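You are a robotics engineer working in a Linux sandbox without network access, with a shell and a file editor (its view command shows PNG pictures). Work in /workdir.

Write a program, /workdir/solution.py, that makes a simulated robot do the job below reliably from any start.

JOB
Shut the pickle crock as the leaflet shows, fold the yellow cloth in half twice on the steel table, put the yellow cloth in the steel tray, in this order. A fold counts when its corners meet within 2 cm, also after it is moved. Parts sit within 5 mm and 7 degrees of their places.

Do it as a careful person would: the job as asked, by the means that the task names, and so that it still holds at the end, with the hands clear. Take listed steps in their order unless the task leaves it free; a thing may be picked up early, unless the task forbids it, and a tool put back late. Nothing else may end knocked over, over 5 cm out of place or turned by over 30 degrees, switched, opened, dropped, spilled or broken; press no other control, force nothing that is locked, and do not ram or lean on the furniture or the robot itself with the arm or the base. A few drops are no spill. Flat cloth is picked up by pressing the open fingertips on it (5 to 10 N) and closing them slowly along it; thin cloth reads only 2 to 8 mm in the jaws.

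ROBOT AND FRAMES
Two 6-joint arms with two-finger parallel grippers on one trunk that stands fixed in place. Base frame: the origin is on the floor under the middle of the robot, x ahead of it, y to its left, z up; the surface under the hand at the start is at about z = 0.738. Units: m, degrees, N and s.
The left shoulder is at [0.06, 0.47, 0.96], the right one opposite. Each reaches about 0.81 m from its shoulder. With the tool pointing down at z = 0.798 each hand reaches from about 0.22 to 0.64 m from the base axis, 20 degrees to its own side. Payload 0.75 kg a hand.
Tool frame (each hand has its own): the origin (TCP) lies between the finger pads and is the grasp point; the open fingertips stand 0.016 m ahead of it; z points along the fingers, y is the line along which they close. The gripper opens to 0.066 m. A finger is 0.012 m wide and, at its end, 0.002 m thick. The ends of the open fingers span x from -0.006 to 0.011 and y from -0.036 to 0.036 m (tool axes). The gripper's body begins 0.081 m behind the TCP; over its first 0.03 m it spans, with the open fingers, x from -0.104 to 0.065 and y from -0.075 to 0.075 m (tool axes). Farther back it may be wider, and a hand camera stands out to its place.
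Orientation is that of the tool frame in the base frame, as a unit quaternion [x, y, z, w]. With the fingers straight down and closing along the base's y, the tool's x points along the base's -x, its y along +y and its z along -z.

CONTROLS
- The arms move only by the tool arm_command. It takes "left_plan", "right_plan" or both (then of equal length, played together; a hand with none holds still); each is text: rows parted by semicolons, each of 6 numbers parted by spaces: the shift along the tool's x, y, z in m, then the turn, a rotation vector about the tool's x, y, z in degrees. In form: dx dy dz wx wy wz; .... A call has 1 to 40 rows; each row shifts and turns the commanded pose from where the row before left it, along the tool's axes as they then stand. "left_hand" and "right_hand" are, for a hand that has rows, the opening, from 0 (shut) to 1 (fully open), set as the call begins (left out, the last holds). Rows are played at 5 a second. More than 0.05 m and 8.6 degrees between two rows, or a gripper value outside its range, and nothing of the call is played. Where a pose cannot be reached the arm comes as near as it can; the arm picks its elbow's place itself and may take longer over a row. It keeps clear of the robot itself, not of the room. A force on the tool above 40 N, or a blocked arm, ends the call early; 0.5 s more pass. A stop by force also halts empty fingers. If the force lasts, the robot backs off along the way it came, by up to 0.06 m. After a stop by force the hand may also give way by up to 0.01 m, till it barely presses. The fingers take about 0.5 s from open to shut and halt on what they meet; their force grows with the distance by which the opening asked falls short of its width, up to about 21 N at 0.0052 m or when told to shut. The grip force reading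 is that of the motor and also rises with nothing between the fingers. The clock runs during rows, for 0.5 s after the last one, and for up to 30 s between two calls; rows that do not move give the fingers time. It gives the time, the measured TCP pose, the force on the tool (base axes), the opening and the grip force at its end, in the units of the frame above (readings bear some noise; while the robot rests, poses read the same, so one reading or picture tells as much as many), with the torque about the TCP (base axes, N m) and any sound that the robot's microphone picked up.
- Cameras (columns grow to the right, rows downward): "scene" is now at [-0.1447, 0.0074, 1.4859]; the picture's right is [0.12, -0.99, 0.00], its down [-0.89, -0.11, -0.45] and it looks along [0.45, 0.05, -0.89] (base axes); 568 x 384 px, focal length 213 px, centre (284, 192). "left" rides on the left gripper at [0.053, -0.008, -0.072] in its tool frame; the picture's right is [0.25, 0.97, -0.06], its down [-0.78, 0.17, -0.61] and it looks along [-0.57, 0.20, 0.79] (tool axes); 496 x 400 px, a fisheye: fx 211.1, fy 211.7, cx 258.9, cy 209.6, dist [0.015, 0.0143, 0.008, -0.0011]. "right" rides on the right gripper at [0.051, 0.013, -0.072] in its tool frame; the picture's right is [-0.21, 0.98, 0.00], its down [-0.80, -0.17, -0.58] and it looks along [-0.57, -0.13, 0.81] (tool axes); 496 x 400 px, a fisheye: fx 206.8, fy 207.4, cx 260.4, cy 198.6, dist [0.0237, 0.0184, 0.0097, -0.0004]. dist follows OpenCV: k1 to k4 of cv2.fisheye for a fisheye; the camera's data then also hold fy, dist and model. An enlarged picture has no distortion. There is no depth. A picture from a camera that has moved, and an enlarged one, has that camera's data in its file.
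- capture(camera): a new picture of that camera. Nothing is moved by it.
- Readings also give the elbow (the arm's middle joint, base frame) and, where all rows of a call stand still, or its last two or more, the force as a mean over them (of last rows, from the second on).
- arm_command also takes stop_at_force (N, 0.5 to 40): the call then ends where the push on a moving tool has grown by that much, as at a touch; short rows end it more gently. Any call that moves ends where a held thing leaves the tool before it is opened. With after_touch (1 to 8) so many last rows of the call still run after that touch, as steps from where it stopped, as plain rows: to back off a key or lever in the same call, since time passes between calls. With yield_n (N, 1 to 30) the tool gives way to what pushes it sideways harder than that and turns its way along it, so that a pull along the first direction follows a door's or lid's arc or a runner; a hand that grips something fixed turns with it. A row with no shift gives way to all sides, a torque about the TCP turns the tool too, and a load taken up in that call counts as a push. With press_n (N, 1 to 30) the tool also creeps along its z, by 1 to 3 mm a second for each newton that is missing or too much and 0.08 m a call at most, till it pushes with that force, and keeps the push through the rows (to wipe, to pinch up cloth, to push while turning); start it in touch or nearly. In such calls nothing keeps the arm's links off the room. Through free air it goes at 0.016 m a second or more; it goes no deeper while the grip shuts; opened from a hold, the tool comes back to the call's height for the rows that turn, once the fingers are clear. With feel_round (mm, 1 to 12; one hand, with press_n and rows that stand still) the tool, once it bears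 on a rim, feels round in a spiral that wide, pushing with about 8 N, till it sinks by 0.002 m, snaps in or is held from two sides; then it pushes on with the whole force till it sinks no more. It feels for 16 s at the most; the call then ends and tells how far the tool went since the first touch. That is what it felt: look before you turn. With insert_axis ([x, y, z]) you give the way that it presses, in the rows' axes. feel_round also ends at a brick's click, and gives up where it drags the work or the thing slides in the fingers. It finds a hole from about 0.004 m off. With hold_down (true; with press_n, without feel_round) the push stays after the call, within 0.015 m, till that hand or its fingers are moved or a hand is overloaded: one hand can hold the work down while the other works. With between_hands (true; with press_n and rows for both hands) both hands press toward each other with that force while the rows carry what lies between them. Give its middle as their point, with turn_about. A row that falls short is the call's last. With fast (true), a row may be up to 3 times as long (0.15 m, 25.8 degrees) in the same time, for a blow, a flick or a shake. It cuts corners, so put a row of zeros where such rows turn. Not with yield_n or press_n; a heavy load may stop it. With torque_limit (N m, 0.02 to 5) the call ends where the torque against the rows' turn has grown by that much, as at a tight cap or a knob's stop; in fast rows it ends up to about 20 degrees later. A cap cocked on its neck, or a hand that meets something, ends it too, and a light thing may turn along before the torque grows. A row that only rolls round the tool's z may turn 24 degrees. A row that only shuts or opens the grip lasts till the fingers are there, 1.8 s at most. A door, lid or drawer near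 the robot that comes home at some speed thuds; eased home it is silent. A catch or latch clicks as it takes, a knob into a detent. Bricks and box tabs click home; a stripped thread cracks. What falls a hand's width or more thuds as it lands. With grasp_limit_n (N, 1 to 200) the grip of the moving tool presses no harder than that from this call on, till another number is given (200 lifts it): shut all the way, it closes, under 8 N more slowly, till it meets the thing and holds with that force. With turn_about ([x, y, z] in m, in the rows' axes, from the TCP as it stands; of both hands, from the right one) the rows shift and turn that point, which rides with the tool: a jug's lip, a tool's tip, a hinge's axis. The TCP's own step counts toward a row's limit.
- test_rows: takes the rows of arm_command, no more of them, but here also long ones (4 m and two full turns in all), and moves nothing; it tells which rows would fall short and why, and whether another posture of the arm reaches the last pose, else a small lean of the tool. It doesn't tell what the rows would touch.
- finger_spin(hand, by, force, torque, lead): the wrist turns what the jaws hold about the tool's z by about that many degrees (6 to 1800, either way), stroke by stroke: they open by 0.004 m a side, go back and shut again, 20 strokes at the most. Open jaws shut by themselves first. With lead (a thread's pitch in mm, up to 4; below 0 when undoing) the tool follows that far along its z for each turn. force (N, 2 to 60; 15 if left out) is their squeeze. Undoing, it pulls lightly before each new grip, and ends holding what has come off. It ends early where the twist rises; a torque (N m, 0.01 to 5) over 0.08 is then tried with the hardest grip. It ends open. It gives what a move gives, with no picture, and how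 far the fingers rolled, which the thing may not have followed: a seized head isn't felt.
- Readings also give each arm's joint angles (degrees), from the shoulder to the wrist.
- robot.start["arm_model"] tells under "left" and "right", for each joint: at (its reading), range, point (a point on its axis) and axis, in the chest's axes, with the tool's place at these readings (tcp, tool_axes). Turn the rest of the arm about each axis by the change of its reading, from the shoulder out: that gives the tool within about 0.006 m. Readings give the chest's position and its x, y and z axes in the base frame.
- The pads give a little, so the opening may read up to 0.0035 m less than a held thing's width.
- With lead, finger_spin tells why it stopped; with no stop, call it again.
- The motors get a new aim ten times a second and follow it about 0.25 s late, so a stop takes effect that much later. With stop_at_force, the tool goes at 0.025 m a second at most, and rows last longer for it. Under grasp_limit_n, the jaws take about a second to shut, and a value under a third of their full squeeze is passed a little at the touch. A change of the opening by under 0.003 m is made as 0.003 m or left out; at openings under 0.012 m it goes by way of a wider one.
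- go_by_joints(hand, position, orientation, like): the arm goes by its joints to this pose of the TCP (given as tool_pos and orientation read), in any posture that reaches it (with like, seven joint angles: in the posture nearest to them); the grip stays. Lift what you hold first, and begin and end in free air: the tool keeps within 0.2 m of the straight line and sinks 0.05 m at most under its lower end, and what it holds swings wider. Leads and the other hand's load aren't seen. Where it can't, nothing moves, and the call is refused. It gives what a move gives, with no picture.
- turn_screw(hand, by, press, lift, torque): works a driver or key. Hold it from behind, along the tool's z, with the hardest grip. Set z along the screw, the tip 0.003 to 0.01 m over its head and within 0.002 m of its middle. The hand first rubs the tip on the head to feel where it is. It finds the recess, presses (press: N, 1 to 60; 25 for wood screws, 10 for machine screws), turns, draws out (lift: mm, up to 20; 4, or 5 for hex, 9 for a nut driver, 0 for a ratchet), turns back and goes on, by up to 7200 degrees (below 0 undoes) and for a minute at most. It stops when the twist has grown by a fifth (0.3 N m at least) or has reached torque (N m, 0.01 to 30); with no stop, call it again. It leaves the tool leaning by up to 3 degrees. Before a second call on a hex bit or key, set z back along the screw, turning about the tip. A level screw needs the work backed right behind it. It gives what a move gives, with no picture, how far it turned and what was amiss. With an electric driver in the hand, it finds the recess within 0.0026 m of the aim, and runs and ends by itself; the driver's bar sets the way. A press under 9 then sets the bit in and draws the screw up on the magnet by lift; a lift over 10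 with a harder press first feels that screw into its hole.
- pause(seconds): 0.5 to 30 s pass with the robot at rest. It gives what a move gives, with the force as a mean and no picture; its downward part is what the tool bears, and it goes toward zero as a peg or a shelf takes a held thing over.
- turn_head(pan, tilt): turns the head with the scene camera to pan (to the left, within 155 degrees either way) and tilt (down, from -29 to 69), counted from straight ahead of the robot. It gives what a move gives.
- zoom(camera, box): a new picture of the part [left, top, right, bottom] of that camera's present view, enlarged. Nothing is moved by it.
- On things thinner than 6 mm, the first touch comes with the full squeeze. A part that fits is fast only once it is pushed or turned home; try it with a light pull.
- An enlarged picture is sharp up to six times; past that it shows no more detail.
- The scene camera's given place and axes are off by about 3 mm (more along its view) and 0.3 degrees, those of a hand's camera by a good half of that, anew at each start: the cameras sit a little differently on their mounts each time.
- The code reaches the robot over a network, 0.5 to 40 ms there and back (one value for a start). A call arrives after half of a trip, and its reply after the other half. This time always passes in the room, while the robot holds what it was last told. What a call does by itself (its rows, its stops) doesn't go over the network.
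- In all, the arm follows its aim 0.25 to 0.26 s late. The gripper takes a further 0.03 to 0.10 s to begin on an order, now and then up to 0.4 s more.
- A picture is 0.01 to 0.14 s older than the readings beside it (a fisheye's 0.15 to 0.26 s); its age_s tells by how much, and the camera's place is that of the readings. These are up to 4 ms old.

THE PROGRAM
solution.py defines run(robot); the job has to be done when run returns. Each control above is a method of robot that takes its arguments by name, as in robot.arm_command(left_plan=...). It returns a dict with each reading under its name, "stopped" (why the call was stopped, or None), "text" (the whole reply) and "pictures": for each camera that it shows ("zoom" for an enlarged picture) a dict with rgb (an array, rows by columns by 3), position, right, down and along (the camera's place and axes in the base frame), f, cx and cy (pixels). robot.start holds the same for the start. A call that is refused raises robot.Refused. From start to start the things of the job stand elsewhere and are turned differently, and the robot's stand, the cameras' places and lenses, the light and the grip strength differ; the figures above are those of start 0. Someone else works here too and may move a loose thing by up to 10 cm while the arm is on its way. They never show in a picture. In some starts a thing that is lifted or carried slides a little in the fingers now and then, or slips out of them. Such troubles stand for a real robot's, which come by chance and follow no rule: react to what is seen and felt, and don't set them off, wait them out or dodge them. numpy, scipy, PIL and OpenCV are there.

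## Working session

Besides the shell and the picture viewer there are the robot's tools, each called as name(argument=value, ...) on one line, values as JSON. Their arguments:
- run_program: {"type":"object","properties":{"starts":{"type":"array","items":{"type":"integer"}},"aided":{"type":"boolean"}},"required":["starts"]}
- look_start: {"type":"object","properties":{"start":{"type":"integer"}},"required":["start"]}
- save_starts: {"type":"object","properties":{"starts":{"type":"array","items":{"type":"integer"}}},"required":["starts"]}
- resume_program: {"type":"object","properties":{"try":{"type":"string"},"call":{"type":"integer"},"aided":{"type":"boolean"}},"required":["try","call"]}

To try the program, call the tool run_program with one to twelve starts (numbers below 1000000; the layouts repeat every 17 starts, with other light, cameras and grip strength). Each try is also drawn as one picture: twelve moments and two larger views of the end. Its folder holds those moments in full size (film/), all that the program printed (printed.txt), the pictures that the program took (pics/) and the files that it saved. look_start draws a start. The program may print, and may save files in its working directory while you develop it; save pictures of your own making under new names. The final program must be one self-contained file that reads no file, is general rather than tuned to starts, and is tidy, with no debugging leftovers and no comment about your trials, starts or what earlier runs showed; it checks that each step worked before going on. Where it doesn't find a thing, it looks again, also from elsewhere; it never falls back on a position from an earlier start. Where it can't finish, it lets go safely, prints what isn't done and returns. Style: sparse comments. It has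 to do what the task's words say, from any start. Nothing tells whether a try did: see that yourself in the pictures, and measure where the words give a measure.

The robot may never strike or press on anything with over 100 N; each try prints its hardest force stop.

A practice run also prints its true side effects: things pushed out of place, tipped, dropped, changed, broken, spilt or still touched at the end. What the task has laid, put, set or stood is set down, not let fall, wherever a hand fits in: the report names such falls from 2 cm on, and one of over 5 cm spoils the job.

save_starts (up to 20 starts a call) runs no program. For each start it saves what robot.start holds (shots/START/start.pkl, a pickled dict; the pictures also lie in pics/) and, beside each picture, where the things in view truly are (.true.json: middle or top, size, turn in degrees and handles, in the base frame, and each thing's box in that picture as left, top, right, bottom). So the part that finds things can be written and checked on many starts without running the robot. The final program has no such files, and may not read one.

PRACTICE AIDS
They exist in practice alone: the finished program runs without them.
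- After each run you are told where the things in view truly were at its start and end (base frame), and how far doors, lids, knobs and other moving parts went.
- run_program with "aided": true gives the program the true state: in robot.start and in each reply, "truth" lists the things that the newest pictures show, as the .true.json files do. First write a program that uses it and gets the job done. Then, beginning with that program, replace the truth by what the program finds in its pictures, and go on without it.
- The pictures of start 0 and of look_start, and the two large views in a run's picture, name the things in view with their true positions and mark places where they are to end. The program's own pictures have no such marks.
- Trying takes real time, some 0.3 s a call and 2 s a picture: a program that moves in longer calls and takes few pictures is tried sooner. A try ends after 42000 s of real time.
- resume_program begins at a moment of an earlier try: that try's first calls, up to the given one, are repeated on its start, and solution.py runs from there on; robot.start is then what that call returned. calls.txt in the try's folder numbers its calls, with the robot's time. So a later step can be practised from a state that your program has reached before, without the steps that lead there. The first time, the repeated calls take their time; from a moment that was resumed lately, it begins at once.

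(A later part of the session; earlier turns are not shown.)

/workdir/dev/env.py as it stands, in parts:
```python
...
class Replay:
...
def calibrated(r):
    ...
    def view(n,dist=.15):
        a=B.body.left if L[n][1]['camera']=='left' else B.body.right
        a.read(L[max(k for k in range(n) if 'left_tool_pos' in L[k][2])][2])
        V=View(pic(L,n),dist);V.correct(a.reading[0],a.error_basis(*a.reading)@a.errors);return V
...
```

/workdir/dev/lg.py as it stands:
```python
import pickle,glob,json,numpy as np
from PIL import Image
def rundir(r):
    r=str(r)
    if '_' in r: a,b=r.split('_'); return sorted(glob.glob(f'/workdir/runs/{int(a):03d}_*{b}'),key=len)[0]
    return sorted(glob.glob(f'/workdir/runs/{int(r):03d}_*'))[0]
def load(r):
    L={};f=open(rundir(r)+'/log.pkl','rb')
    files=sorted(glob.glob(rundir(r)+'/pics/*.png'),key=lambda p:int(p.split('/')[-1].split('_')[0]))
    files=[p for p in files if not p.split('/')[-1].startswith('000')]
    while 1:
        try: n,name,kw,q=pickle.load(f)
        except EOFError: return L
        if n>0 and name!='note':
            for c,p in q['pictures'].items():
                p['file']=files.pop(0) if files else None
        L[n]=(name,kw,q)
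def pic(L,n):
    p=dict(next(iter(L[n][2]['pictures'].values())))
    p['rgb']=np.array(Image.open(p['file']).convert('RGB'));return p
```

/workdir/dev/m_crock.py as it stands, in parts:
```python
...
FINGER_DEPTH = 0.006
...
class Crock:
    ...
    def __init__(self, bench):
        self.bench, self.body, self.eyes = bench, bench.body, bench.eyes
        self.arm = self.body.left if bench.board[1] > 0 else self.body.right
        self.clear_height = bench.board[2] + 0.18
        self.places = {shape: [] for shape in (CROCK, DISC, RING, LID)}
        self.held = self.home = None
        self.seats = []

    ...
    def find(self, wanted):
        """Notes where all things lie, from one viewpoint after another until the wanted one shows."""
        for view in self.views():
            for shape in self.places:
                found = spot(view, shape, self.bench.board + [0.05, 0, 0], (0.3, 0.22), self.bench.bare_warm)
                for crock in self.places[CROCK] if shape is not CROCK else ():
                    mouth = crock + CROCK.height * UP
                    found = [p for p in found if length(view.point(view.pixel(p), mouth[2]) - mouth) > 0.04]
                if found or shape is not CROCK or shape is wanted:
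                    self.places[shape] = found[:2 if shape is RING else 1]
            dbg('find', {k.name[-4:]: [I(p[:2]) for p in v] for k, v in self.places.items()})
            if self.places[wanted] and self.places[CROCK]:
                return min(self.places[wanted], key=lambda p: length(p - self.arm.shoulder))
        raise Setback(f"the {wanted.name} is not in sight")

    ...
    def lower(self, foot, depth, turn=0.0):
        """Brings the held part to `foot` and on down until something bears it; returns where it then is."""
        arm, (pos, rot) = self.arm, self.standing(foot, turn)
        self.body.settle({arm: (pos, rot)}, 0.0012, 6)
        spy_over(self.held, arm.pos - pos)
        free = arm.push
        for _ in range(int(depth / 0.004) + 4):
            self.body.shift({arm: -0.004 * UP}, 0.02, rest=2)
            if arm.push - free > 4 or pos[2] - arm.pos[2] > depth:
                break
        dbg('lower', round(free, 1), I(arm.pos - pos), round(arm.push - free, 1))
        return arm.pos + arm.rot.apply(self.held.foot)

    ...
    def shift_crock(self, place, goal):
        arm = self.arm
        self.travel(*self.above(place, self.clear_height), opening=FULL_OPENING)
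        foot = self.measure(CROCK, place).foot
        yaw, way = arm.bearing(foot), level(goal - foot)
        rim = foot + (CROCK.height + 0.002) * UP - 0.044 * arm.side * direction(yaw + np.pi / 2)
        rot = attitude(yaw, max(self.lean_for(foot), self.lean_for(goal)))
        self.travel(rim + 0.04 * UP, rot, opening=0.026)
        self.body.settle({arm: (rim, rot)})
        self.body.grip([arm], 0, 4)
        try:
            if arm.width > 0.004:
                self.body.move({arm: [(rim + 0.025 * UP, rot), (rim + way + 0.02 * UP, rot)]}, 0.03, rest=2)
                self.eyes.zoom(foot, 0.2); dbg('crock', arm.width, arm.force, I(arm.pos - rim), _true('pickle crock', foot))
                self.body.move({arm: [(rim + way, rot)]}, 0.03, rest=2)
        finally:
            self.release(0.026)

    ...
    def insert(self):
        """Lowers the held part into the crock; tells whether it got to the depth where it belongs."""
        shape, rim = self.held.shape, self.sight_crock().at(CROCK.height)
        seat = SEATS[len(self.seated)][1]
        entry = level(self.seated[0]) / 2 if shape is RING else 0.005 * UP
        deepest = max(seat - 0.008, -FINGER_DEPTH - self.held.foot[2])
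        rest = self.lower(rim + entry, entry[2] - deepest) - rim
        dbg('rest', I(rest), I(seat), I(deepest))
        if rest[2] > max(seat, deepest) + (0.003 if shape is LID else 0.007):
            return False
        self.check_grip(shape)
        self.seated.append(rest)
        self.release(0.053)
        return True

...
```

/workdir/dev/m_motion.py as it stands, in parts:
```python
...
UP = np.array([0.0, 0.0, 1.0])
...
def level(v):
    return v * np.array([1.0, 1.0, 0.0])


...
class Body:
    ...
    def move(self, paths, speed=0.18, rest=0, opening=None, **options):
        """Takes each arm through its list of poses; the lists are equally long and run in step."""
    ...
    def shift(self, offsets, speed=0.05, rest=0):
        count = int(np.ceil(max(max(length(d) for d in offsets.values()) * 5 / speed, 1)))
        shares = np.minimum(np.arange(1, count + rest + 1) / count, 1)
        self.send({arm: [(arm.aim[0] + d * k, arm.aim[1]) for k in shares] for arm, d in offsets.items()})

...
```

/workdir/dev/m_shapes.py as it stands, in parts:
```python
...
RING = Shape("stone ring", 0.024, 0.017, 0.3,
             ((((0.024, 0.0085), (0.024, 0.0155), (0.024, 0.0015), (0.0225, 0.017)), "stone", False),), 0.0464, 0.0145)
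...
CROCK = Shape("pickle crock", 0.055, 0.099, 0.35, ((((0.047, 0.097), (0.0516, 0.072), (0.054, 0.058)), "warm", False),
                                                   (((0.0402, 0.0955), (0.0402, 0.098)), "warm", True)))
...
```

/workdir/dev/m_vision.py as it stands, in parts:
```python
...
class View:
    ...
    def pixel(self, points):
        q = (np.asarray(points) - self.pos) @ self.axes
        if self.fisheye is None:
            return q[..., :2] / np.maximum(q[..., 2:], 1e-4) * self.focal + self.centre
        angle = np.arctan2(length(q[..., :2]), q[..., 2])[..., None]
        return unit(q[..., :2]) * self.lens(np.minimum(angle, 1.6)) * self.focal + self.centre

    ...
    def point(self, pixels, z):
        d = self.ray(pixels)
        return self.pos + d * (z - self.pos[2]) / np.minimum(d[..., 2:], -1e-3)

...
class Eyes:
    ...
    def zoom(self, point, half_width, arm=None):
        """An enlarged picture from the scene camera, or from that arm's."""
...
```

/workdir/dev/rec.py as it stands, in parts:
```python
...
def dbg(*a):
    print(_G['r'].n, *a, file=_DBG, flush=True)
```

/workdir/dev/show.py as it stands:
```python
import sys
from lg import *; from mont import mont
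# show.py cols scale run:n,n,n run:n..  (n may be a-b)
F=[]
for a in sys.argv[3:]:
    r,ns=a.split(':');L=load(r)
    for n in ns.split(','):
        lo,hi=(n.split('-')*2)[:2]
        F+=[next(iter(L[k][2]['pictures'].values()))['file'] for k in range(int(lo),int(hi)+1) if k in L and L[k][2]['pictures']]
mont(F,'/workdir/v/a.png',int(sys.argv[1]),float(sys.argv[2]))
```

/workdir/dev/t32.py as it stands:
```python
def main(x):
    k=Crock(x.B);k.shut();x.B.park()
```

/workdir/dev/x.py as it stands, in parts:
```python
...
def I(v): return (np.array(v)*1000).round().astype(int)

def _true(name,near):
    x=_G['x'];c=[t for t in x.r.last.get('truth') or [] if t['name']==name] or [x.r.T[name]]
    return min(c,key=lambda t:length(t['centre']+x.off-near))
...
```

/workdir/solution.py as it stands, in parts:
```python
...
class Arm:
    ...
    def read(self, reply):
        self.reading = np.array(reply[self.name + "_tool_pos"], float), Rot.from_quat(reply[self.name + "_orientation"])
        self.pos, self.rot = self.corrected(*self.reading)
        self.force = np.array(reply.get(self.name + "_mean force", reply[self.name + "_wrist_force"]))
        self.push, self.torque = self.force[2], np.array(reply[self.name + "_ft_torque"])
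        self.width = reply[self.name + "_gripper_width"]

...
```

run_program(starts=[0,16,12,6], aided=true)

```text
start 0: the program ran to its end; ended at 18 s after 22 calls; force stops 0; side effects: none; picture: runs/045_start0/film.png
truly, at the start (base frame, m): wooden disc middle [0.398, 0.345, 0.767], turned -89.0 degrees; stone ring middle [0.528, 0.217, 0.755], turned -78.0 degrees; stone ring middle [0.599, 0.233, 0.752], turned -84.0 degrees; crock lid middle [0.32, 0.242, 0.767], turned -89.0 degrees; yellow cloth middle [0.428, -0.04, 0.739], its own corners [[0.29, 0.163, 0.739], [0.27, -0.233, 0.743], [0.568, -0.244, 0.739], [0.584, 0.153, 0.739]], 100% lying open; steel table top [0.585, -0.041, 0.738], turned -89.0 degrees; cloth tray top [0.464, -0.397, 0.742], turned -103.0 degrees; crock work board middle [0.423, 0.291, 0.742], turned -89.0 degrees; pickle crock middle [0.525, 0.335, 0.796], turned -89.0 degrees
truly, at the end (base frame, m): wooden disc middle [0.398, 0.345, 0.767], turned -89.0 degrees; stone ring middle [0.528, 0.217, 0.755], turned -78.0 degrees; stone ring middle [0.599, 0.233, 0.752], turned -84.0 degrees; crock lid middle [0.32, 0.242, 0.767], turned -89.0 degrees; yellow cloth middle [0.428, -0.04, 0.739], its own corners [[0.29, 0.163, 0.739], [0.27, -0.233, 0.743], [0.568, -0.244, 0.739], [0.584, 0.153, 0.739]], 100% lying open; steel table top [0.585, -0.041, 0.738], turned -89.0 degrees; cloth tray top [0.464, -0.397, 0.742], turned -103.0 degrees; crock work board middle [0.423, 0.291, 0.742], turned -89.0 degrees; pickle crock middle [0.525, 0.335, 0.796], turned -89.0 degrees; steel tray middle [0.464, -0.397, 0.749], turned -103.0 degrees

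start 16: the program ran to its end; ended at 18 s after 22 calls; force stops 0; side effects: none; picture: runs/045_start16/film.png
truly, at the start (base frame, m): wooden disc middle [0.464, 0.429, 0.771], turned -78.0 degrees; stone ring middle [0.56, 0.26, 0.759], turned -91.0 degrees; stone ring middle [0.733, 0.344, 0.751], turned -164.0 degrees; crock lid middle [0.418, 0.288, 0.771], turned -91.0 degrees; yellow cloth middle [0.513, -0.01, 0.743], its own corners [[0.376, 0.194, 0.743], [0.355, -0.202, 0.747], [0.653, -0.215, 0.743], [0.67, 0.183, 0.744]], 100% lying open; steel table top [0.671, -0.006, 0.743], turned -91.0 degrees; cloth tray top [0.503, -0.324, 0.747], turned -89.0 degrees; crock work board middle [0.523, 0.333, 0.747], turned -91.0 degrees; pickle crock middle [0.627, 0.373, 0.8], turned -91.0 degrees; steel tray middle [0.503, -0.324, 0.754], turned -89.0 degrees
truly, at the end (base frame, m): wooden disc middle [0.464, 0.429, 0.771], turned -78.0 degrees; stone ring middle [0.56, 0.26, 0.759], turned -91.0 degrees; stone ring middle [0.733, 0.344, 0.751], turned -164.0 degrees; crock lid middle [0.418, 0.288, 0.771], turned -91.0 degrees; yellow cloth middle [0.513, -0.01, 0.743], its own corners [[0.376, 0.194, 0.743], [0.355, -0.202, 0.747], [0.653, -0.215, 0.743], [0.67, 0.183, 0.744]], 100% lying open; steel table top [0.671, -0.006, 0.743], turned -91.0 degrees; cloth tray top [0.503, -0.324, 0.747], turned -89.0 degrees; steel tray middle [0.503, -0.324, 0.754], turned -89.0 degrees; crock work board middle [0.523, 0.333, 0.747], turned -91.0 degrees; pickle crock middle [0.627, 0.373, 0.8], turned -91.0 degrees

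start 12: the program ran to its end; ended at 18 s after 22 calls; force stops 0; side effects: none; picture: runs/045_start12/film.png
truly, at the start (base frame, m): wooden disc middle [0.475, 0.447, 0.778], turned -96.0 degrees; stone ring middle [0.501, 0.3, 0.766], turned -44.0 degrees; stone ring middle [0.732, 0.301, 0.758], turned 173.0 degrees; crock lid middle [0.385, 0.355, 0.778], turned -96.0 degrees; yellow cloth middle [0.446, 0.055, 0.75], its own corners [[0.313, 0.261, 0.75], [0.285, -0.135, 0.754], [0.582, -0.153, 0.75], [0.607, 0.244, 0.751]], 100% lying open; steel table top [0.61, 0.04, 0.75], turned -96.0 degrees; cloth tray top [0.449, -0.284, 0.754], turned -106.0 degrees; crock work board middle [0.493, 0.39, 0.754], turned -96.0 degrees; steel tray middle [0.449, -0.284, 0.761], turned -106.0 degrees; pickle crock middle [0.6, 0.421, 0.807], turned -96.0 degrees
truly, at the end (base frame, m): wooden disc middle [0.475, 0.447, 0.778], turned -96.0 degrees; stone ring middle [0.501, 0.3, 0.766], turned -44.0 degrees; stone ring middle [0.732, 0.301, 0.758], turned 173.0 degrees; crock lid middle [0.385, 0.355, 0.778], turned -96.0 degrees; yellow cloth middle [0.446, 0.055, 0.75], its own corners [[0.313, 0.261, 0.75], [0.285, -0.135, 0.754], [0.582, -0.153, 0.75], [0.607, 0.244, 0.751]], 100% lying open; steel table top [0.61, 0.04, 0.75], turned -96.0 degrees; cloth tray top [0.449, -0.284, 0.754], turned -106.0 degrees; steel tray middle [0.449, -0.284, 0.761], turned -106.0 degrees; crock work board middle [0.493, 0.39, 0.754], turned -96.0 degrees; pickle crock middle [0.6, 0.421, 0.807], turned -96.0 degrees

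start 6: the program ran to its end; ended at 18 s after 22 calls; force stops 0; side effects: none; picture: runs/045_start6/film.png
truly, at the start (base frame, m): wooden disc middle [0.354, 0.387, 0.771], turned -78.0 degrees; stone ring middle [0.524, 0.215, 0.76], turned -93.0 degrees; stone ring middle [0.597, 0.224, 0.76], turned -164.0 degrees; crock lid middle [0.369, 0.231, 0.772], turned -84.0 degrees; yellow cloth middle [0.543, -0.055, 0.744], its own corners [[0.38, 0.129, 0.744], [0.412, -0.267, 0.748], [0.709, -0.239, 0.744], [0.676, 0.15, 0.744]], 100% lying open; steel table top [0.655, -0.031, 0.743], turned -84.0 degrees; cloth tray top [0.577, -0.367, 0.747], turned -89.0 degrees; crock work board middle [0.468, 0.287, 0.747], turned -84.0 degrees; pickle crock middle [0.566, 0.339, 0.801], turned -84.0 degrees
truly, at the end (base frame, m): wooden disc middle [0.354, 0.387, 0.771], turned -78.0 degrees; stone ring middle [0.524, 0.215, 0.76], turned -93.0 degrees; stone ring middle [0.597, 0.224, 0.76], turned -164.0 degrees; crock lid middle [0.369, 0.231, 0.772], turned -84.0 degrees; yellow cloth middle [0.543, -0.055, 0.744], its own corners [[0.38, 0.129, 0.744], [0.412, -0.267, 0.748], [0.709, -0.239, 0.744], [0.676, 0.15, 0.744]], 100% lying open; steel table top [0.655, -0.031, 0.743], turned -84.0 degrees; cloth tray top [0.577, -0.367, 0.747], turned -89.0 degrees; crock work board middle [0.468, 0.287, 0.747], turned -84.0 degrees; pickle crock middle [0.566, 0.339, 0.801], turned -84.0 degrees; steel tray middle [0.577, -0.367, 0.754], turned -89.0 degrees
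```

```bash
cd /workdir/dev; EX='calib\|find\|grasp\|measure\|held\|lower' ./dd 45 0 16 12 6 | sed 's/array//g' | cut -c1-200
```

```text
== 0
22 put_in:871 < <lambda>:888 < persist:35 < shut:888 < main:1177 < run:1163 AttributeError("'Crock' object has no attribute 'seated'")
== 16
22 put_in:871 < <lambda>:888 < persist:35 < shut:888 < main:1177 < run:1163 AttributeError("'Crock' object has no attribute 'seated'")
== 12
22 put_in:871 < <lambda>:888 < persist:35 < shut:888 < main:1177 < run:1163 AttributeError("'Crock' object has no attribute 'seated'")
== 6
22 put_in:871 < <lambda>:888 < persist:35 < shut:888 < main:1177 < run:1163 AttributeError("'Crock' object has no attribute 'seated'")
```

```bash
cd /workdir/dev; sed -i 's/self.seats = \[\]/self.seated = []/' m_crock.py; cat > lint.py <<'E'
import ast,builtins,re
src=open('/workdir/solution.py').read();t=ast.parse(src)
for c in [n for n in t.body if isinstance(n,ast.ClassDef)]:
    d={n.name for n in c.body if isinstance(n,ast.FunctionDef)}|{n.id for b in c.body if not isinstance(b,ast.FunctionDef) for n in ast.walk(b) if isinstance(n,ast.Name)}
    A=[n for n in ast.walk(c) if isinstance(n,ast.Attribute) and isinstance(n.value,ast.Name) and n.value.id=='self']
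    d|={n.attr for n in A if isinstance(n.ctx,ast.Store)}
    for n in A:
        if n.attr not in d: print('ATTR',c.name,n.attr,n.lineno)
def stores(n):
    s=set()
    for m in ast.walk(n):
        if isinstance(m,ast.Name) and isinstance(m.ctx,ast.Store): s.add(m.id)
        elif isinstance(m,ast.arg): s.add(m.arg)
        elif isinstance(m,(ast.FunctionDef,ast.ClassDef)): s.add(m.name)
        elif isinstance(m,ast.alias): s.add(m.asname or m.name)
        elif isinstance(m,ast.ExceptHandler) and m.name: s.add(m.name)
    return s
G=set(dir(builtins))
for n in t.body: G|={n.name} if isinstance(n,(ast.FunctionDef,ast.ClassDef)) else stores(n)
for f in [m for n in t.body for m in (n.body if isinstance(n,ast.ClassDef) else [n]) if isinstance(m,ast.FunctionDef)]:
    S=G|stores(f)
    for m in ast.walk(f):
        if isinstance(m,ast.Name) and m.id not in S: print('NAME',f.name,m.id,m.lineno)
E
echo ' python lint.py' >> mk; ./mk t32.py
```

```text
(no output)
```

run_program(starts=[0,16,12,6], aided=true)

```text
start 0: the program ran to its end; ended at 320 s after 218 calls; force stops 0; side effects: none; picture: runs/046_start0/film.png
truly, at the start (base frame, m): wooden disc middle [0.398, 0.345, 0.767], turned -89.0 degrees; stone ring middle [0.528, 0.217, 0.755], turned -78.0 degrees; stone ring middle [0.599, 0.233, 0.752], turned -84.0 degrees; crock lid middle [0.32, 0.242, 0.767], turned -89.0 degrees; yellow cloth middle [0.428, -0.04, 0.739], its own corners [[0.29, 0.163, 0.739], [0.27, -0.233, 0.743], [0.568, -0.244, 0.739], [0.584, 0.153, 0.739]], 100% lying open; steel table top [0.585, -0.041, 0.738], turned -89.0 degrees; cloth tray top [0.464, -0.397, 0.742], turned -103.0 degrees; crock work board middle [0.423, 0.291, 0.742], turned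 -89.0 degrees; pickle crock middle [0.525, 0.335, 0.796], turned -89.0 degrees
truly, at the end (base frame, m): wooden disc middle [0.525, 0.334, 0.821], turned -117.0 degrees; stone ring middle [0.526, 0.335, 0.815], turned -121.0 degrees; stone ring middle [0.527, 0.334, 0.832], turned -151.0 degrees; crock lid middle [0.526, 0.334, 0.859], turned -62.0 degrees; yellow cloth middle [0.428, -0.04, 0.739], its own corners [[0.29, 0.163, 0.739], [0.27, -0.233, 0.743], [0.568, -0.244, 0.739], [0.584, 0.153, 0.739]], 100% lying open; steel table top [0.585, -0.041, 0.738], turned -89.0 degrees; cloth tray top [0.464, -0.397, 0.742], turned -103.0 degrees; steel tray middle [0.464, -0.397, 0.749], turned -103.0 degrees; pickle crock middle [0.525, 0.335, 0.796], turned -89.0 degrees; crock work board middle [0.423, 0.291, 0.742], turned -89.0 degrees
Trying again: the wooden disc does not go in
Trying again: stopped in row 5 (left hand): the held thing left the tool; the commanded pose is now the measured one
Trying again: the stone ring has moved

start 16: the program ran to its end; ended at 165 s after 116 calls; force stops 0; side effects: none; picture: runs/046_start16/film.png
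truly, at the start (base frame, m): wooden disc middle [0.464, 0.429, 0.771], turned -78.0 degrees; stone ring middle [0.56, 0.26, 0.759], turned -91.0 degrees; stone ring middle [0.733, 0.344, 0.751], turned -164.0 degrees; crock lid middle [0.418, 0.288, 0.771], turned -91.0 degrees; yellow cloth middle [0.513, -0.01, 0.743], its own corners [[0.376, 0.194, 0.743], [0.355, -0.202, 0.747], [0.653, -0.215, 0.743], [0.67, 0.183, 0.744]], 100% lying open; steel table top [0.671, -0.006, 0.743], turned -91.0 degrees; cloth tray top [0.503, -0.324, 0.747], turned -89.0 degrees; crock work board middle [0.523, 0.333, 0.747], turned -91.0 degrees; pickle crock middle [0.627, 0.373, 0.8], turned -91.0 degrees; steel tray middle [0.503, -0.324, 0.754], turned -89.0 degrees
truly, at the end (base frame, m): wooden disc middle [0.612, 0.346, 0.825], turned -125.0 degrees; stone ring middle [0.61, 0.346, 0.819], turned -141.0 degrees; stone ring middle [0.733, 0.344, 0.751], turned -164.0 degrees; crock lid middle [0.418, 0.288, 0.771], turned -91.0 degrees; yellow cloth middle [0.513, -0.01, 0.743], its own corners [[0.376, 0.194, 0.743], [0.355, -0.202, 0.747], [0.653, -0.215, 0.743], [0.67, 0.183, 0.744]], 100% lying open; steel table top [0.671, -0.006, 0.743], turned -91.0 degrees; cloth tray top [0.503, -0.324, 0.747], turned -89.0 degrees; pickle crock middle [0.613, 0.347, 0.8], turned -124.0 degrees; crock work board middle [0.523, 0.333, 0.747], turned -91.0 degrees; steel tray middle [0.503, -0.324, 0.754], turned -89.0 degrees; pickle crock leaflet middle [0.85, -0.017, 0.875], turned -100.0 degrees
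truly, parts that move: light switch rocker turns from -7 (shut) to 7 (open) degrees: 7 at the start, 7 to 7 on the way, 7 at the end
Trying again: the hand cannot get at the stone ring
Trying again: the hand cannot get at the stone ring
Trying again: the hand cannot get at the stone ring
Trying again: the hand cannot get at the stone ring
Trying again: the hand cannot get at the stone ring

start 12: the program ran to its end; ended at 415 s after 279 calls; force stops 0; side effects: none; picture: runs/046_start12/film.png
truly, at the start (base frame, m): wooden disc middle [0.475, 0.447, 0.778], turned -96.0 degrees; stone ring middle [0.501, 0.3, 0.766], turned -44.0 degrees; stone ring middle [0.732, 0.301, 0.758], turned 173.0 degrees; crock lid middle [0.385, 0.355, 0.778], turned -96.0 degrees; yellow cloth middle [0.446, 0.055, 0.75], its own corners [[0.313, 0.261, 0.75], [0.285, -0.135, 0.754], [0.582, -0.153, 0.75], [0.607, 0.244, 0.751]], 100% lying open; steel table top [0.61, 0.04, 0.75], turned -96.0 degrees; cloth tray top [0.449, -0.284, 0.754], turned -106.0 degrees; crock work board middle [0.493, 0.39, 0.754], turned -96.0 degrees; steel tray middle [0.449, -0.284, 0.761], turned -106.0 degrees; pickle crock middle [0.6, 0.421, 0.807], turned -96.0 degrees
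truly, at the end (base frame, m): wooden disc middle [0.603, 0.42, 0.832], turned -96.0 degrees; stone ring middle [0.603, 0.42, 0.826], turned -28.0 degrees; stone ring middle [0.604, 0.42, 0.843], turned 99.0 degrees; crock lid middle [0.602, 0.42, 0.87], turned -82.0 degrees; yellow cloth middle [0.446, 0.055, 0.75], its own corners [[0.313, 0.261, 0.75], [0.285, -0.135, 0.754], [0.582, -0.153, 0.75], [0.607, 0.244, 0.751]], 100% lying open; steel table top [0.61, 0.04, 0.75], turned -96.0 degrees; cloth tray top [0.449, -0.284, 0.754], turned -106.0 degrees; crock work board middle [0.493, 0.39, 0.754], turned -96.0 degrees; pickle crock middle [0.601, 0.42, 0.807], turned -96.0 degrees; steel tray middle [0.449, -0.284, 0.761], turned -106.0 degrees
Trying again: the wooden disc does not go in
Trying again: the wooden disc does not go in
Trying again: the wooden disc has moved
Trying again: the stone ring is not where it was
Trying again: the stone ring is not where it was
Trying again: the stone ring is not where it was

start 6: the program ran to its end; ended at 185 s after 132 calls; force stops 0; side effects: none; picture: runs/046_start6/film.png
truly, at the start (base frame, m): wooden disc middle [0.354, 0.387, 0.771], turned -78.0 degrees; stone ring middle [0.524, 0.215, 0.76], turned -93.0 degrees; stone ring middle [0.597, 0.224, 0.76], turned -164.0 degrees; crock lid middle [0.369, 0.231, 0.772], turned -84.0 degrees; yellow cloth middle [0.543, -0.055, 0.744], its own corners [[0.38, 0.129, 0.744], [0.412, -0.267, 0.748], [0.709, -0.239, 0.744], [0.676, 0.15, 0.744]], 100% lying open; steel table top [0.655, -0.031, 0.743], turned -84.0 degrees; cloth tray top [0.577, -0.367, 0.747], turned -89.0 degrees; crock work board middle [0.468, 0.287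, 0.747], turned -84.0 degrees; pickle crock middle [0.566, 0.339, 0.801], turned -84.0 degrees
truly, at the end (base frame, m): wooden disc middle [0.568, 0.339, 0.826], turned -76.0 degrees; stone ring middle [0.568, 0.34, 0.82], turned -138.0 degrees; stone ring middle [0.568, 0.34, 0.837], turned 119.0 degrees; crock lid middle [0.567, 0.339, 0.864], turned -61.0 degrees; yellow cloth middle [0.543, -0.055, 0.744], its own corners [[0.38, 0.129, 0.744], [0.412, -0.267, 0.748], [0.709, -0.239, 0.744], [0.676, 0.15, 0.744]], 100% lying open; steel table top [0.655, -0.031, 0.743], turned -84.0 degrees; cloth tray top [0.577, -0.367, 0.747], turned -89.0 degrees; pickle crock middle [0.566, 0.339, 0.801], turned -84.0 degrees; steel tray middle [0.577, -0.367, 0.754], turned -89.0 degrees; crock work board middle [0.468, 0.287, 0.747], turned -84.0 degrees
```

```bash
cd /workdir/dev; EX='calib\|find\|grasp\|measure\|held\|lower' ./dd 46 0 16 12 6 | sed 's/array//g' | cut -c1-200
```

```text
== 0
26 plan [0. 0.] [ 35  29  22 104 104  32]
40 over [0 0 1] true [ 1 -1  5] 1
44 rest [-1  0 -9] -45 -43
50 over [0 1 0] true [1 0 3] 1
54 rest [-1  0 -7] -45 -43
54 SETBACK the wooden disc does not go in
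63 over [0 1 0] true [-157    9  -91] 10
72 plan [0. 0.] [ 35  29  21 102 108  28]
86 plan [0. 0.] [ 35  29  21 103 121  31]
99 over [-1  0  0] true [0 0 4] 0
112 rest [  0   0 -45] -45 -43
118 plan [90.  8.] [19 13 18 16 80]
120 SETBACK the stone ring has moved
124 plan [45.  8.] [19 13 18 96 31]
137 over [0 0 0] true [ 1  1 -1] 2
144 rest [  1  -1 -28] -39 -25
150 plan [60. 44.] [ 13  14  17 121]
162 over [-1  0 -3] true [-171   27  -92] 6
169 plan [-30.   0.] [19 13 39 26]
184 over [0 0 0] true [ 1  0 -3] 3
190 rest [  1  -1 -20] -22 -27
196 plan [0. 0.] [38 32 90]
210 over [-1  0  1] true [0 0 6] 1
215 rest [ 1  0 -8] -7 -15
== 16
26 plan [0.  5.3] [ 33  27  30 102 140  50]
39 over [-1 -1  0] true [ 0 -1  6] 0
52 rest [  0  -1 -46] -45 -44
58 plan [45.   9.3] [17 11 17 98 32]
70 over [ 0  1 -1] true [0 2 0] 2
76 rest [ -1   0 -26] -39 -25
82 plan
89 crock 0.006 [10.8 -0.3 -3.2] [-76  13   8] {'name': 'pickle crock', 'centre': [0.579, 0.379, 0.816], 'size': [0.11, 0.11, 0.099], 'yaw': -94.0, 'tilt': 39, 'foot_top_z': [0.738, 0.895]}
92 SETBACK the hand cannot get at the stone ring
98 plan
98 SETBACK the hand cannot get at the stone ring
102 plan
102 SETBACK the hand cannot get at the stone ring
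106 plan
106 SETBACK the hand cannot get at the stone ring
112 plan
112 SETBACK the hand cannot get at the stone ring
116 plan
116 pick:735 < put_in:879 < <lambda>:888 < persist:39 < shut:888 < main:1177 < run:1163 Setback('the hand cannot get at the stone ring')
== 12
26 plan [0. 0.] [ 37  31  27  73 153  33]
40 over [ 1 -1  2] true [ 2 -1  9] 0
45 rest [  0   0 -10] -45 -43
52 over [0 0 3] true [ 1 -1  9] 1
57 rest [ 0  0 -8] -45 -43
57 SETBACK the wooden disc does not go in
67 over [ 0  0 -1] true [-154   35  -91] 7
76 plan [0. 0.] [ 37  31  27  87 179  33]
89 over [0 0 1] true [ 1 -1  8] 0
94 rest [  0   0 -10] -45 -42
99 over [0 0 0] true [ 1 -1  5] 1
107 rest [  0   0 -24] -45 -42
107 SETBACK the wooden disc does not go in
116 over [1 0 0] true [-155   37  -90] 11
126 plan [0. 0.] [ 37  31  27  86 178  32]
128 SETBACK the wooden disc has moved
132 plan [0. 0.] [ 37  31  21  63 125  50]
147 over [1 0 1] true [ 1 -1  7] 1
159 rest [  1   0 -43] -45 -42
165 plan [0. 0.] [20 14 20 90 42]
179 over [0 0 1] true [2 1 1] 2
186 rest [  0   1 -28] -39 -27
192 SETBACK the stone ring is not where it was
196 SETBACK the stone ring is not where it was
200 SETBACK the stone ring is not where it was
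204 plan [30. 44.] [ 11  17  24 120]
221 over [0 1 1] true [-174   51  -88] 5
228 plan [15.  0.] [ 20  14  21 104  25]
243 over [0 1 0] true [2 0 0] 1
250 rest [  2   1 -22] -22 -27
256 plan [0. 0.] [ 38  32  77 191]
271 over [0 0 1] true [1 0 7] 0
276 rest [ 1  0 -9] -7 -15
== 6
26 plan [0. 0.] [ 28  35  55 132 168  70]
40 over [-1 -1 -1] true [0 0 4] 1
53 rest [  2   0 -44] -45 -43
59 plan [60.  8.] [18 12 18 36 41]
73 over [0 0 0] true [1 1 0] 4
80 rest [  2   0 -28] -39 -26
86 plan [90. 12.] [17 11 20 89]
99 over [ 0  1 -1] true [1 3 0] 3
106 rest [  3   0 -23] -22 -23
112 plan [0. 0.] [38 32 89]
125 over [ 0  0 -1] true [0 0 4] 1
129 rest [ 1 -1 -8] -7 -15
```

```bash
cd /workdir/dev; cat > q2.py <<'E'
from lg import *
for r,ns in (('46_start0',(44,54)),('46_start12',(45,57,94,107)),('43_start5',(65,74))):
  L=load(r)
  for n in ns:
    d=lambda k,m=0:np.subtract(L[n-m][2][k],L[n-3][2][k])
    print(r,n,d('left_mean force').round(1),d('left_ft_torque').round(2),(d('left_tool_pos')*1000).round(1),(d('left_tool_pos',1)*1000).round(1))
E
python q2.py; python show.py 4 0.7 46_start12:192,204 46_start16:89 46_start0:46
```

```text
46_start0 44 [-3.2  1.6  4.5] [-0.06  0.06 -0.04] [ -1.6   0.9 -10.6] [-0.2  0.1 -6.8]
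46_start0 54 [-3.2  0.7  3.5] [-0.03  0.06  0.  ] [-1.1  0.2 -9.4] [ 0.   0.  -6.6]
46_start12 45 [-3.   0.3  4.6] [ 0.02  0.01 -0.05] [-1.5  0.9 -9.2] [-0.6  0.2 -5.7]
46_start12 57 [-1.   0.   3.9] [-0.03  0.03 -0.01] [ -1.2   0.4 -10.9] [ 0.4  0.2 -7.6]
46_start12 94 [-2.9  0.3  4.5] [-0.06  0.02 -0.03] [-0.1  0.3 -7.1] [ 0.4 -0.1 -4.4]
46_start12 107 [-1.   0.3  0.9] [ 0.02  0.06 -0.02] [ -0.2   0.1 -13.4] [ 0.1  0.  -8.8]Traceback (most recent call last):
  File "/workdir/dev/q2.py", line 6, in <module>
    print(r,n,d('left_mean force').round(1),d('left_ft_torque').round(2),(d('left_tool_pos')*1000).round(1),(d('left_tool_pos',1)*1000).round(1))
              ~^^^^^^^^^^^^^^^^^^^
  File "/workdir/dev/q2.py", line 5, in <lambda>
    d=lambda k,m=0:np.subtract(L[n-m][2][k],L[n-3][2][k])
                                            ~~~~~~~~~^^^
KeyError: 'left_mean force'
```

View /workdir/v/a.png

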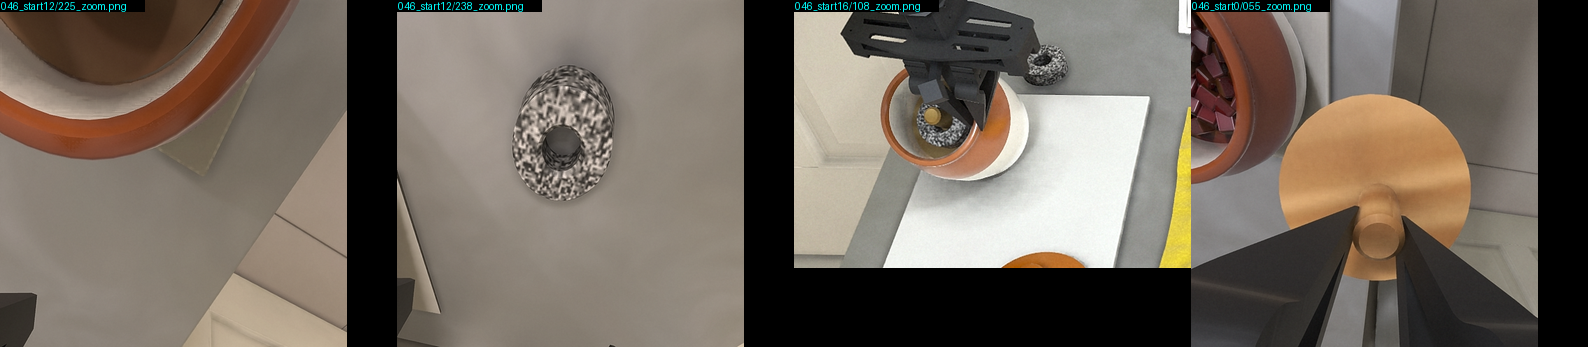

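```bash
cd /workdir/dev; cat > ed.py <<'E'
class Ed:
    def __init__(s,f): s.f=f;s.s=open(f).read()
    def rep(s,a,b):
        assert a in s.s,a
        s.s=s.s.replace(a,b);return s.save()
    def sub(s,a,b,new):
        i=s.s.index(a);j=s.s.index(b,i) if b else len(s.s);s.s=s.s[:i]+new+s.s[j:];return s.save()
    def save(s): open(s.f,'w').write(s.s);return s
E
python - <<'E'
from ed import *
e=Ed('m_crock.py')
e.rep("view.point(view.pixel(p), mouth[2]) - mouth) > 0.04]","view.point(view.pixel(p + 0.008 * UP), mouth[2]) - mouth) > 0.046]")
e.sub("        free = arm.push\n","        dbg('lower'",'''        free = arm.force
        for _ in range(int(depth / 0.004) + 6):
            before, felt = arm.pos[2], arm.force - free
            self.body.shift({arm: np.clip(level(felt) * (felt[2] > 1) / 4000, -0.001, 0.001) - 0.004 * UP}, 0.02, rest=2)
            if arm.push - free[2] > (4 if before - arm.pos[2] < 0.0012 else 9) or pos[2] - arm.pos[2] > depth:
                break
''').rep("round(free, 1), I(arm.pos - pos), round(arm.push - free, 1)","I(arm.pos - pos), arm.force - free")
e.rep("deepest = max(seat - 0.008, -FINGER_DEPTH - self.held.foot[2])","deepest = -FINGER_DEPTH - self.held.foot[2] if shape is RING else seat - 0.01")
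e.rep("(CROCK.height + 0.002) * UP","(CROCK.height - 0.008) * UP")
e.sub("                self.body.move({arm: [(rim + 0.025","        finally",'''                for up, on in ((0.035, 0), (0.05, 0), (0.05, 1), (0.015, 1), (0, 1)):
                    self.body.move({arm: [(rim + on * way + up * UP, rot)]}, 0.03, rest=2)
                    self.eyes.zoom(foot, 0.2); dbg('crock', arm.width, arm.force, I(arm.pos - rim), *list(_true('pickle crock', foot).values())[1:])
''')
E
./mk t32.py
```

```text
(no output)
```

run_program(starts=[16,2,11], aided=true)

```text
start 16: the program ran to its end; ended at 191 s after 131 calls; force stops 0; side effects: none; picture: runs/047_start16/film.png
truly, at the start (base frame, m): wooden disc middle [0.464, 0.429, 0.771], turned -78.0 degrees; stone ring middle [0.56, 0.26, 0.759], turned -91.0 degrees; stone ring middle [0.733, 0.344, 0.751], turned -164.0 degrees; crock lid middle [0.418, 0.288, 0.771], turned -91.0 degrees; yellow cloth middle [0.513, -0.01, 0.743], its own corners [[0.376, 0.194, 0.743], [0.355, -0.202, 0.747], [0.653, -0.215, 0.743], [0.67, 0.183, 0.744]], 100% lying open; steel table top [0.671, -0.006, 0.743], turned -91.0 degrees; cloth tray top [0.503, -0.324, 0.747], turned -89.0 degrees; crock work board middle [0.523, 0.333, 0.747], turned -91.0 degrees; pickle crock middle [0.627, 0.373, 0.8], turned -91.0 degrees; steel tray middle [0.503, -0.324, 0.754], turned -89.0 degrees
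truly, at the end (base frame, m): wooden disc middle [0.539, 0.367, 0.825], turned -83.0 degrees; stone ring middle [0.539, 0.367, 0.819], turned -116.0 degrees; stone ring middle [0.788, 0.304, 0.751], turned -165.0 degrees; crock lid middle [0.418, 0.288, 0.771], turned -91.0 degrees; yellow cloth middle [0.513, -0.01, 0.743], its own corners [[0.376, 0.194, 0.743], [0.355, -0.202, 0.747], [0.653, -0.215, 0.743], [0.67, 0.183, 0.744]], 100% lying open; steel table top [0.671, -0.006, 0.743], turned -91.0 degrees; cloth tray top [0.503, -0.324, 0.747], turned -89.0 degrees; pickle crock middle [0.538, 0.366, 0.8], turned -87.0 degrees; crock work board middle [0.523, 0.333, 0.747], turned -91.0 degrees; steel tray middle [0.503, -0.324, 0.754], turned -89.0 degrees; pickle crock leaflet middle [0.85, -0.017, 0.875], turned -100.0 degrees
Trying again: the hand cannot get at the stone ring
Trying again: the stone ring has moved
Trying again: the hand cannot get at the stone ring
Trying again: the hand cannot get at the stone ring
Trying again: the hand cannot get at the stone ring

start 2: the program ran to its end; ended at 264 s after 178 calls; force stops 0; side effects: none; picture: runs/047_start2/film.png
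truly, at the start (base frame, m): wooden disc middle [0.351, 0.365, 0.764], turned -114.0 degrees; stone ring middle [0.422, 0.167, 0.752], turned -15.0 degrees; stone ring middle [0.685, 0.168, 0.744], turned 126.0 degrees; crock lid middle [0.323, 0.223, 0.764], turned -92.0 degrees; yellow cloth middle [0.417, -0.063, 0.739], its own corners [[0.287, 0.134, 0.737], [0.271, -0.264, 0.74], [0.393, -0.135, 0.738], [0.582, 0.124, 0.737]], 87% lying open; steel table top [0.57, -0.075, 0.736], turned -92.0 degrees; cloth tray top [0.421, -0.4, 0.74], turned -85.0 degrees; pickle crock middle [0.533, 0.304, 0.793], turned -92.0 degrees; crock work board middle [0.429, 0.266, 0.74], turned -92.0 degrees
truly, at the end (base frame, m): wooden disc middle [0.535, 0.303, 0.818], turned -114.0 degrees; stone ring middle [0.535, 0.304, 0.812], turned 57.0 degrees; stone ring middle [0.536, 0.302, 0.829], turned 108.0 degrees; crock lid middle [0.533, 0.302, 0.856], turned -68.0 degrees; yellow cloth middle [0.417, -0.063, 0.739], its own corners [[0.287, 0.134, 0.737], [0.271, -0.264, 0.74], [0.393, -0.135, 0.738], [0.582, 0.124, 0.737]], 87% lying open; steel table top [0.57, -0.075, 0.736], turned -92.0 degrees; cloth tray top [0.421, -0.4, 0.74], turned -85.0 degrees; steel tray middle [0.421, -0.4, 0.747], turned -85.0 degrees; pickle crock middle [0.533, 0.303, 0.793], turned -92.0 degrees; crock work board middle [0.429, 0.266, 0.74], turned -92.0 degrees
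truly, parts that move: light switch rocker turns from -7 (shut) to 7 (open) degrees: 7 at the start, 7 to 7 on the way, 7 at the end

start 11: the program ran to its end; ended at 403 s after 270 calls; force stops 2, the hardest at 48 N; side effects: none; picture: runs/047_start11/film.png
truly, at the start (base frame, m): wooden disc middle [0.419, 0.402, 0.776], turned -52.0 degrees; stone ring middle [0.464, 0.201, 0.764], turned -52.0 degrees; stone ring middle [0.698, 0.21, 0.756], turned 47.0 degrees; crock lid middle [0.37, 0.258, 0.776], turned -94.0 degrees; yellow cloth middle [0.448, -0.043, 0.749], its own corners [[0.315, 0.163, 0.749], [0.285, -0.232, 0.752], [0.582, -0.251, 0.749], [0.609, 0.146, 0.749]], 100% lying open; steel table top [0.607, -0.048, 0.748], turned -94.0 degrees; cloth tray top [0.466, -0.378, 0.752], turned -105.0 degrees; steel tray middle [0.466, -0.378, 0.759], turned -105.0 degrees; crock work board middle [0.477, 0.297, 0.752], turned -94.0 degrees
truly, at the end (base frame, m): wooden disc middle [0.567, 0.305, 0.83], turned -59.0 degrees; stone ring middle [0.568, 0.304, 0.824], turned -29.0 degrees; stone ring middle [0.567, 0.307, 0.841], turned 49.0 degrees; crock lid middle [0.37, 0.258, 0.776], turned -94.0 degrees; yellow cloth middle [0.448, -0.043, 0.749], its own corners [[0.315, 0.163, 0.749], [0.285, -0.232, 0.752], [0.582, -0.251, 0.749], [0.609, 0.146, 0.749]], 100% lying open; steel table top [0.607, -0.048, 0.748], turned -94.0 degrees; cloth tray top [0.466, -0.378, 0.752], turned -105.0 degrees; steel tray middle [0.466, -0.378, 0.759], turned -105.0 degrees; crock work board middle [0.477, 0.297, 0.752], turned -94.0 degrees; pickle crock middle [0.567, 0.303, 0.805], turned -96.0 degrees
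Trying again: the hand cannot get at the stone ring
Trying again: the crock is not back in its place
Trying again: stopped in row 8 (left hand): the force on the tool passed its limit at 48 N (the readings are from after the stop); the commanded pose is now the measured one
Trying again: the crock is not back in its place
Trying again: stopped in row 9 (left hand): the force on the tool passed its limit at 48 N (the readings are from after the stop); the commanded pose is now the measured one
Trying again: the crock is not back in its place
```

```bash
cd /workdir/dev; EX='calib\|find\|grasp\|measure\|held\|lower' ./dd 47 16 2 11 | sed 's/array//g' | cut -c1-200
```

```text
== 16
26 plan [0.  5.3] [ 34  28  30 102 140  50]
43 over [1 0 2] true [1 0 8] 1
58 rest [  2  -1 -46] -45 -55
64 plan [45.  13.3] [ 16  10  22 103  26]
77 over [-1  0 -1] true [0 0 0] 2
84 rest [ -1  -1 -28] -39 -26
90 plan
97 crock 0.0068 [ -5.2   1.5 -10.2] [-10   2   9] [0.615, 0.374, 0.801] [0.11, 0.11, 0.099] -89.0 1 [0.75, 0.852]
99 crock 0.0059 [ -4.1   0.9 -11.7] [-11   1  19] [0.613, 0.37, 0.804] [0.11, 0.11, 0.099] -89.0 6 [0.748, 0.861]
101 crock 0.006 [  8.1  -1.5 -11.8] [-86   7  22] [0.538, 0.373, 0.805] [0.11, 0.11, 0.099] -89.0 8 [0.748, 0.863]
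103 crock 0.0056 [-3.5 -2.1  2.8] [-85  -4  14] [0.539, 0.367, 0.802] [0.11, 0.11, 0.099] -88.0 2 [0.749, 0.854]
105 crock 0.0058 [-8.8 -1.1 18.2] [-84  -7  11] [0.539, 0.366, 0.801] [0.11, 0.11, 0.099] -88.0 1 [0.75, 0.852]
107 SETBACK the hand cannot get at the stone ring
113 plan [ 0. 28.] [  7  23  30 139]
115 SETBACK the stone ring has moved
119 plan
119 SETBACK the hand cannot get at the stone ring
123 plan
123 SETBACK the hand cannot get at the stone ring
127 plan
127 SETBACK the hand cannot get at the stone ring
131 plan
131 pick:735 < put_in:880 < <lambda>:889 < persist:39 < shut:889 < main:1178 < run:1164 Setback('the hand cannot get at the stone ring')
== 2
26 plan [0. 0.] [ 36  30  27 106 239  48]
41 over [ 0  0 -1] true [ 0 -1  5] 1
54 rest [  1   0 -45] -45 -55
60 plan [0. 0.] [ 16  11  49 142  29]
73 over [ 0  1 -1] true [-175   41  -92] 11
80 plan [-15.   0.] [ 11   5  22 221  23]
93 over [ 0 -1  0] true [ 1 -1  1] 2
100 rest [ -1  -1 -29] -39 -27
106 plan [ 0. 36.] [  7  33  29 151]
120 over [1 0 1] true [-173   36  -87] 1
128 plan [-15.   0.] [16 10 23 26]
143 over [0 1 1] true [ 1 -1  2] 2
150 rest [  3  -1 -22] -22 -27
156 plan [0. 0.] [39 33 91]
170 over [-1  0  0] true [ 0 -2  6] 0
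175 rest [ 0 -1 -8] -7 -17
== 11
26 plan [0. 0.] [ 36  30  24 101 191  56]
40 over [0 0 1] true [-1 -1  7] 0
54 rest [  0  -1 -46] -45 -55
60 plan [0. 0.] [ 17  11  43 103  35]
72 over [0 0 1] true [0 0 2] 3
79 rest [  0  -1 -28] -39 -27
85 plan
93 crock 0.0084 [ -3.    1.1 -11. ] [-9  4  8] [0.571, 0.331, 0.808] [0.11, 0.11, 0.099] -92.0 3 [0.755, 0.86]
95 crock 0.0062 [ -1.7   0.6 -11.9] [-8  4 18] [0.571, 0.326, 0.81] [0.11, 0.11, 0.099] -91.0 7 [0.754, 0.866]
97 crock 0.0062 [  8.4  -2.2 -10.5] [-80  12  25] [0.501, 0.33, 0.813] [0.11, 0.11, 0.099] -93.0 12 [0.751, 0.874]
99 crock 0.0056 [ 1.6 -4.7  1.6] [-79  -2  15] [0.502, 0.323, 0.808] [0.11, 0.11, 0.099] -94.0 4 [0.754, 0.861]
101 crock 0.006 [-2.5 -3.3 10.4] [-77  -8  10] [0.503, 0.32, 0.805] [0.11, 0.11, 0.099] -94.0 0 [0.756, 0.855]
103 SETBACK the hand cannot get at the stone ring
109 plan [ 0. 32.] [  8  34  50 141]
126 over [-1  0  1] true [-156   56  -87] 2
134 plan [-45.   0.] [18 12 31 41]
147 over [0 1 1] true [-1  1  2] 2
154 rest [  1  -1 -22] -22 -26
166 crock 0.0088 [  1.9  -0.  -12.4] [-10   6   4] [0.491, 0.323, 0.807] [0.11, 0.11, 0.099] -95.0 2 [0.755, 0.858]
168 crock 0.0064 [  1.1  -0.  -13.8] [-12   6  17] [0.487, 0.318, 0.81] [0.11, 0.11, 0.099] -95.0 6 [0.754, 0.866]
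170 crock 0.0072 [-10.    2.5  -9.3] [73 11 33] [0.568, 0.313, 0.816] [0.11, 0.11, 0.099] -95.0 18 [0.748, 0.884]
172 crock 0.0056 [-4.7 -5.   7.8] [ 73 -11  21] [0.568, 0.301, 0.811] [0.11, 0.11, 0.099] -97.0 9 [0.751, 0.871]
174 crock 0.0058 [-8.1 -5.3 17.9] [ 72 -17  16] [0.568, 0.299, 0.81] [0.11, 0.11, 0.099] -97.0 7 [0.754, 0.866]
175 STOP ["left hand out of reach, approached as far as the arm can: row 1 (row 1: the arm can't take that pose from this posture; short by 0.0 m and 3.0 degrees)"]
178 SETBACK the crock is not back in its place
199 crock 0.0064 [ -2.    1.2 -10.8] [-8  4  8] [0.55, 0.296, 0.806] [0.11, 0.11, 0.099] -97.0 2 [0.755, 0.858]
201 crock 0.0068 [  1.2  -0.3 -13.4] [-10   5  13] [0.546, 0.295, 0.809] [0.11, 0.11, 0.099] -97.0 5 [0.753, 0.864]
203 crock 0.0078 [-9.1  2.5 -9.8] [17 32 35] [0.57, 0.307, 0.817] [0.11, 0.11, 0.099] -96.0 21 [0.749, 0.886]
205 crock 0.0056 [-3.7 -6.5  6.3] [16  7 21] [0.57, 0.294, 0.811] [0.11, 0.11, 0.099] -98.0 8 [0.751, 0.871]
207 crock 0.0056 [-8.6 -7.2 16.1] [15  0 15] [0.569, 0.29, 0.809] [0.11, 0.11, 0.099] -98.0 5 [0.753, 0.864]
208 STOP ["left hand out of reach, approached as far as the arm can: row 1 (row 1: the arm can't take that pose from this posture; short by 0.0 m and 4.0 degrees)"]
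211 SETBACK the crock is not back in its place
235 crock 0.009 [ -1.7   1.5 -11.9] [-10   6   5] [0.552, 0.292, 0.807] [0.11, 0.11, 0.099] -97.0 3 [0.755, 0.859]
237 crock 0.006 [ -0.5   0.1 -13. ] [-10   5  14] [0.55, 0.289, 0.808] [0.11, 0.11, 0.099] -97.0 4 [0.754, 0.862]
239 crock 0.0068 [ -6.5   1.9 -11.4] [13 42 27] [0.573, 0.318, 0.814] [0.11, 0.11, 0.099] -97.0 13 [0.753, 0.874]
241 crock 0.0056 [-1.9 -4.2  5.1] [14 24 14] [0.573, 0.309, 0.807] [0.11, 0.11, 0.099] -98.0 3 [0.754, 0.861]
243 crock 0.0058 [-8.2 -3.9 15.5] [12 21  9] [0.572, 0.307, 0.806] [0.11, 0.11, 0.099] -98.0 1 [0.756, 0.856]
247 SETBACK the crock is not back in its place
258 crock 0.007 [ -2.1   0.7 -10.4] [-9  4  7] [0.56, 0.308, 0.806] [0.11, 0.11, 0.099] -95.0 1 [0.755, 0.857]
260 crock 0.0068 [ -0.6   0.9 -13.1] [-10   4  15] [0.557, 0.305, 0.809] [0.11, 0.11, 0.099] -95.0 6 [0.754, 0.865]
262 crock 0.0068 [-7.   1.3 -9.9] [ 4 22 27] [0.569, 0.314, 0.814] [0.11, 0.11, 0.099] -95.0 14 [0.751, 0.877]
264 crock 0.0056 [-3.  -4.7  5.3] [ 6  6 18] [0.571, 0.306, 0.81] [0.11, 0.11, 0.099] -95.0 6 [0.752, 0.867]
266 crock 0.0058 [-8.3 -4.7 15.1] [ 6  0 13] [0.571, 0.303, 0.808] [0.11, 0.11, 0.099] -96.0 4 [0.754, 0.862]
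270 put_in:878 < <lambda>:889 < persist:39 < shut:889 < main:1178 < run:1164 Setback('the crock is not back in its place')
```

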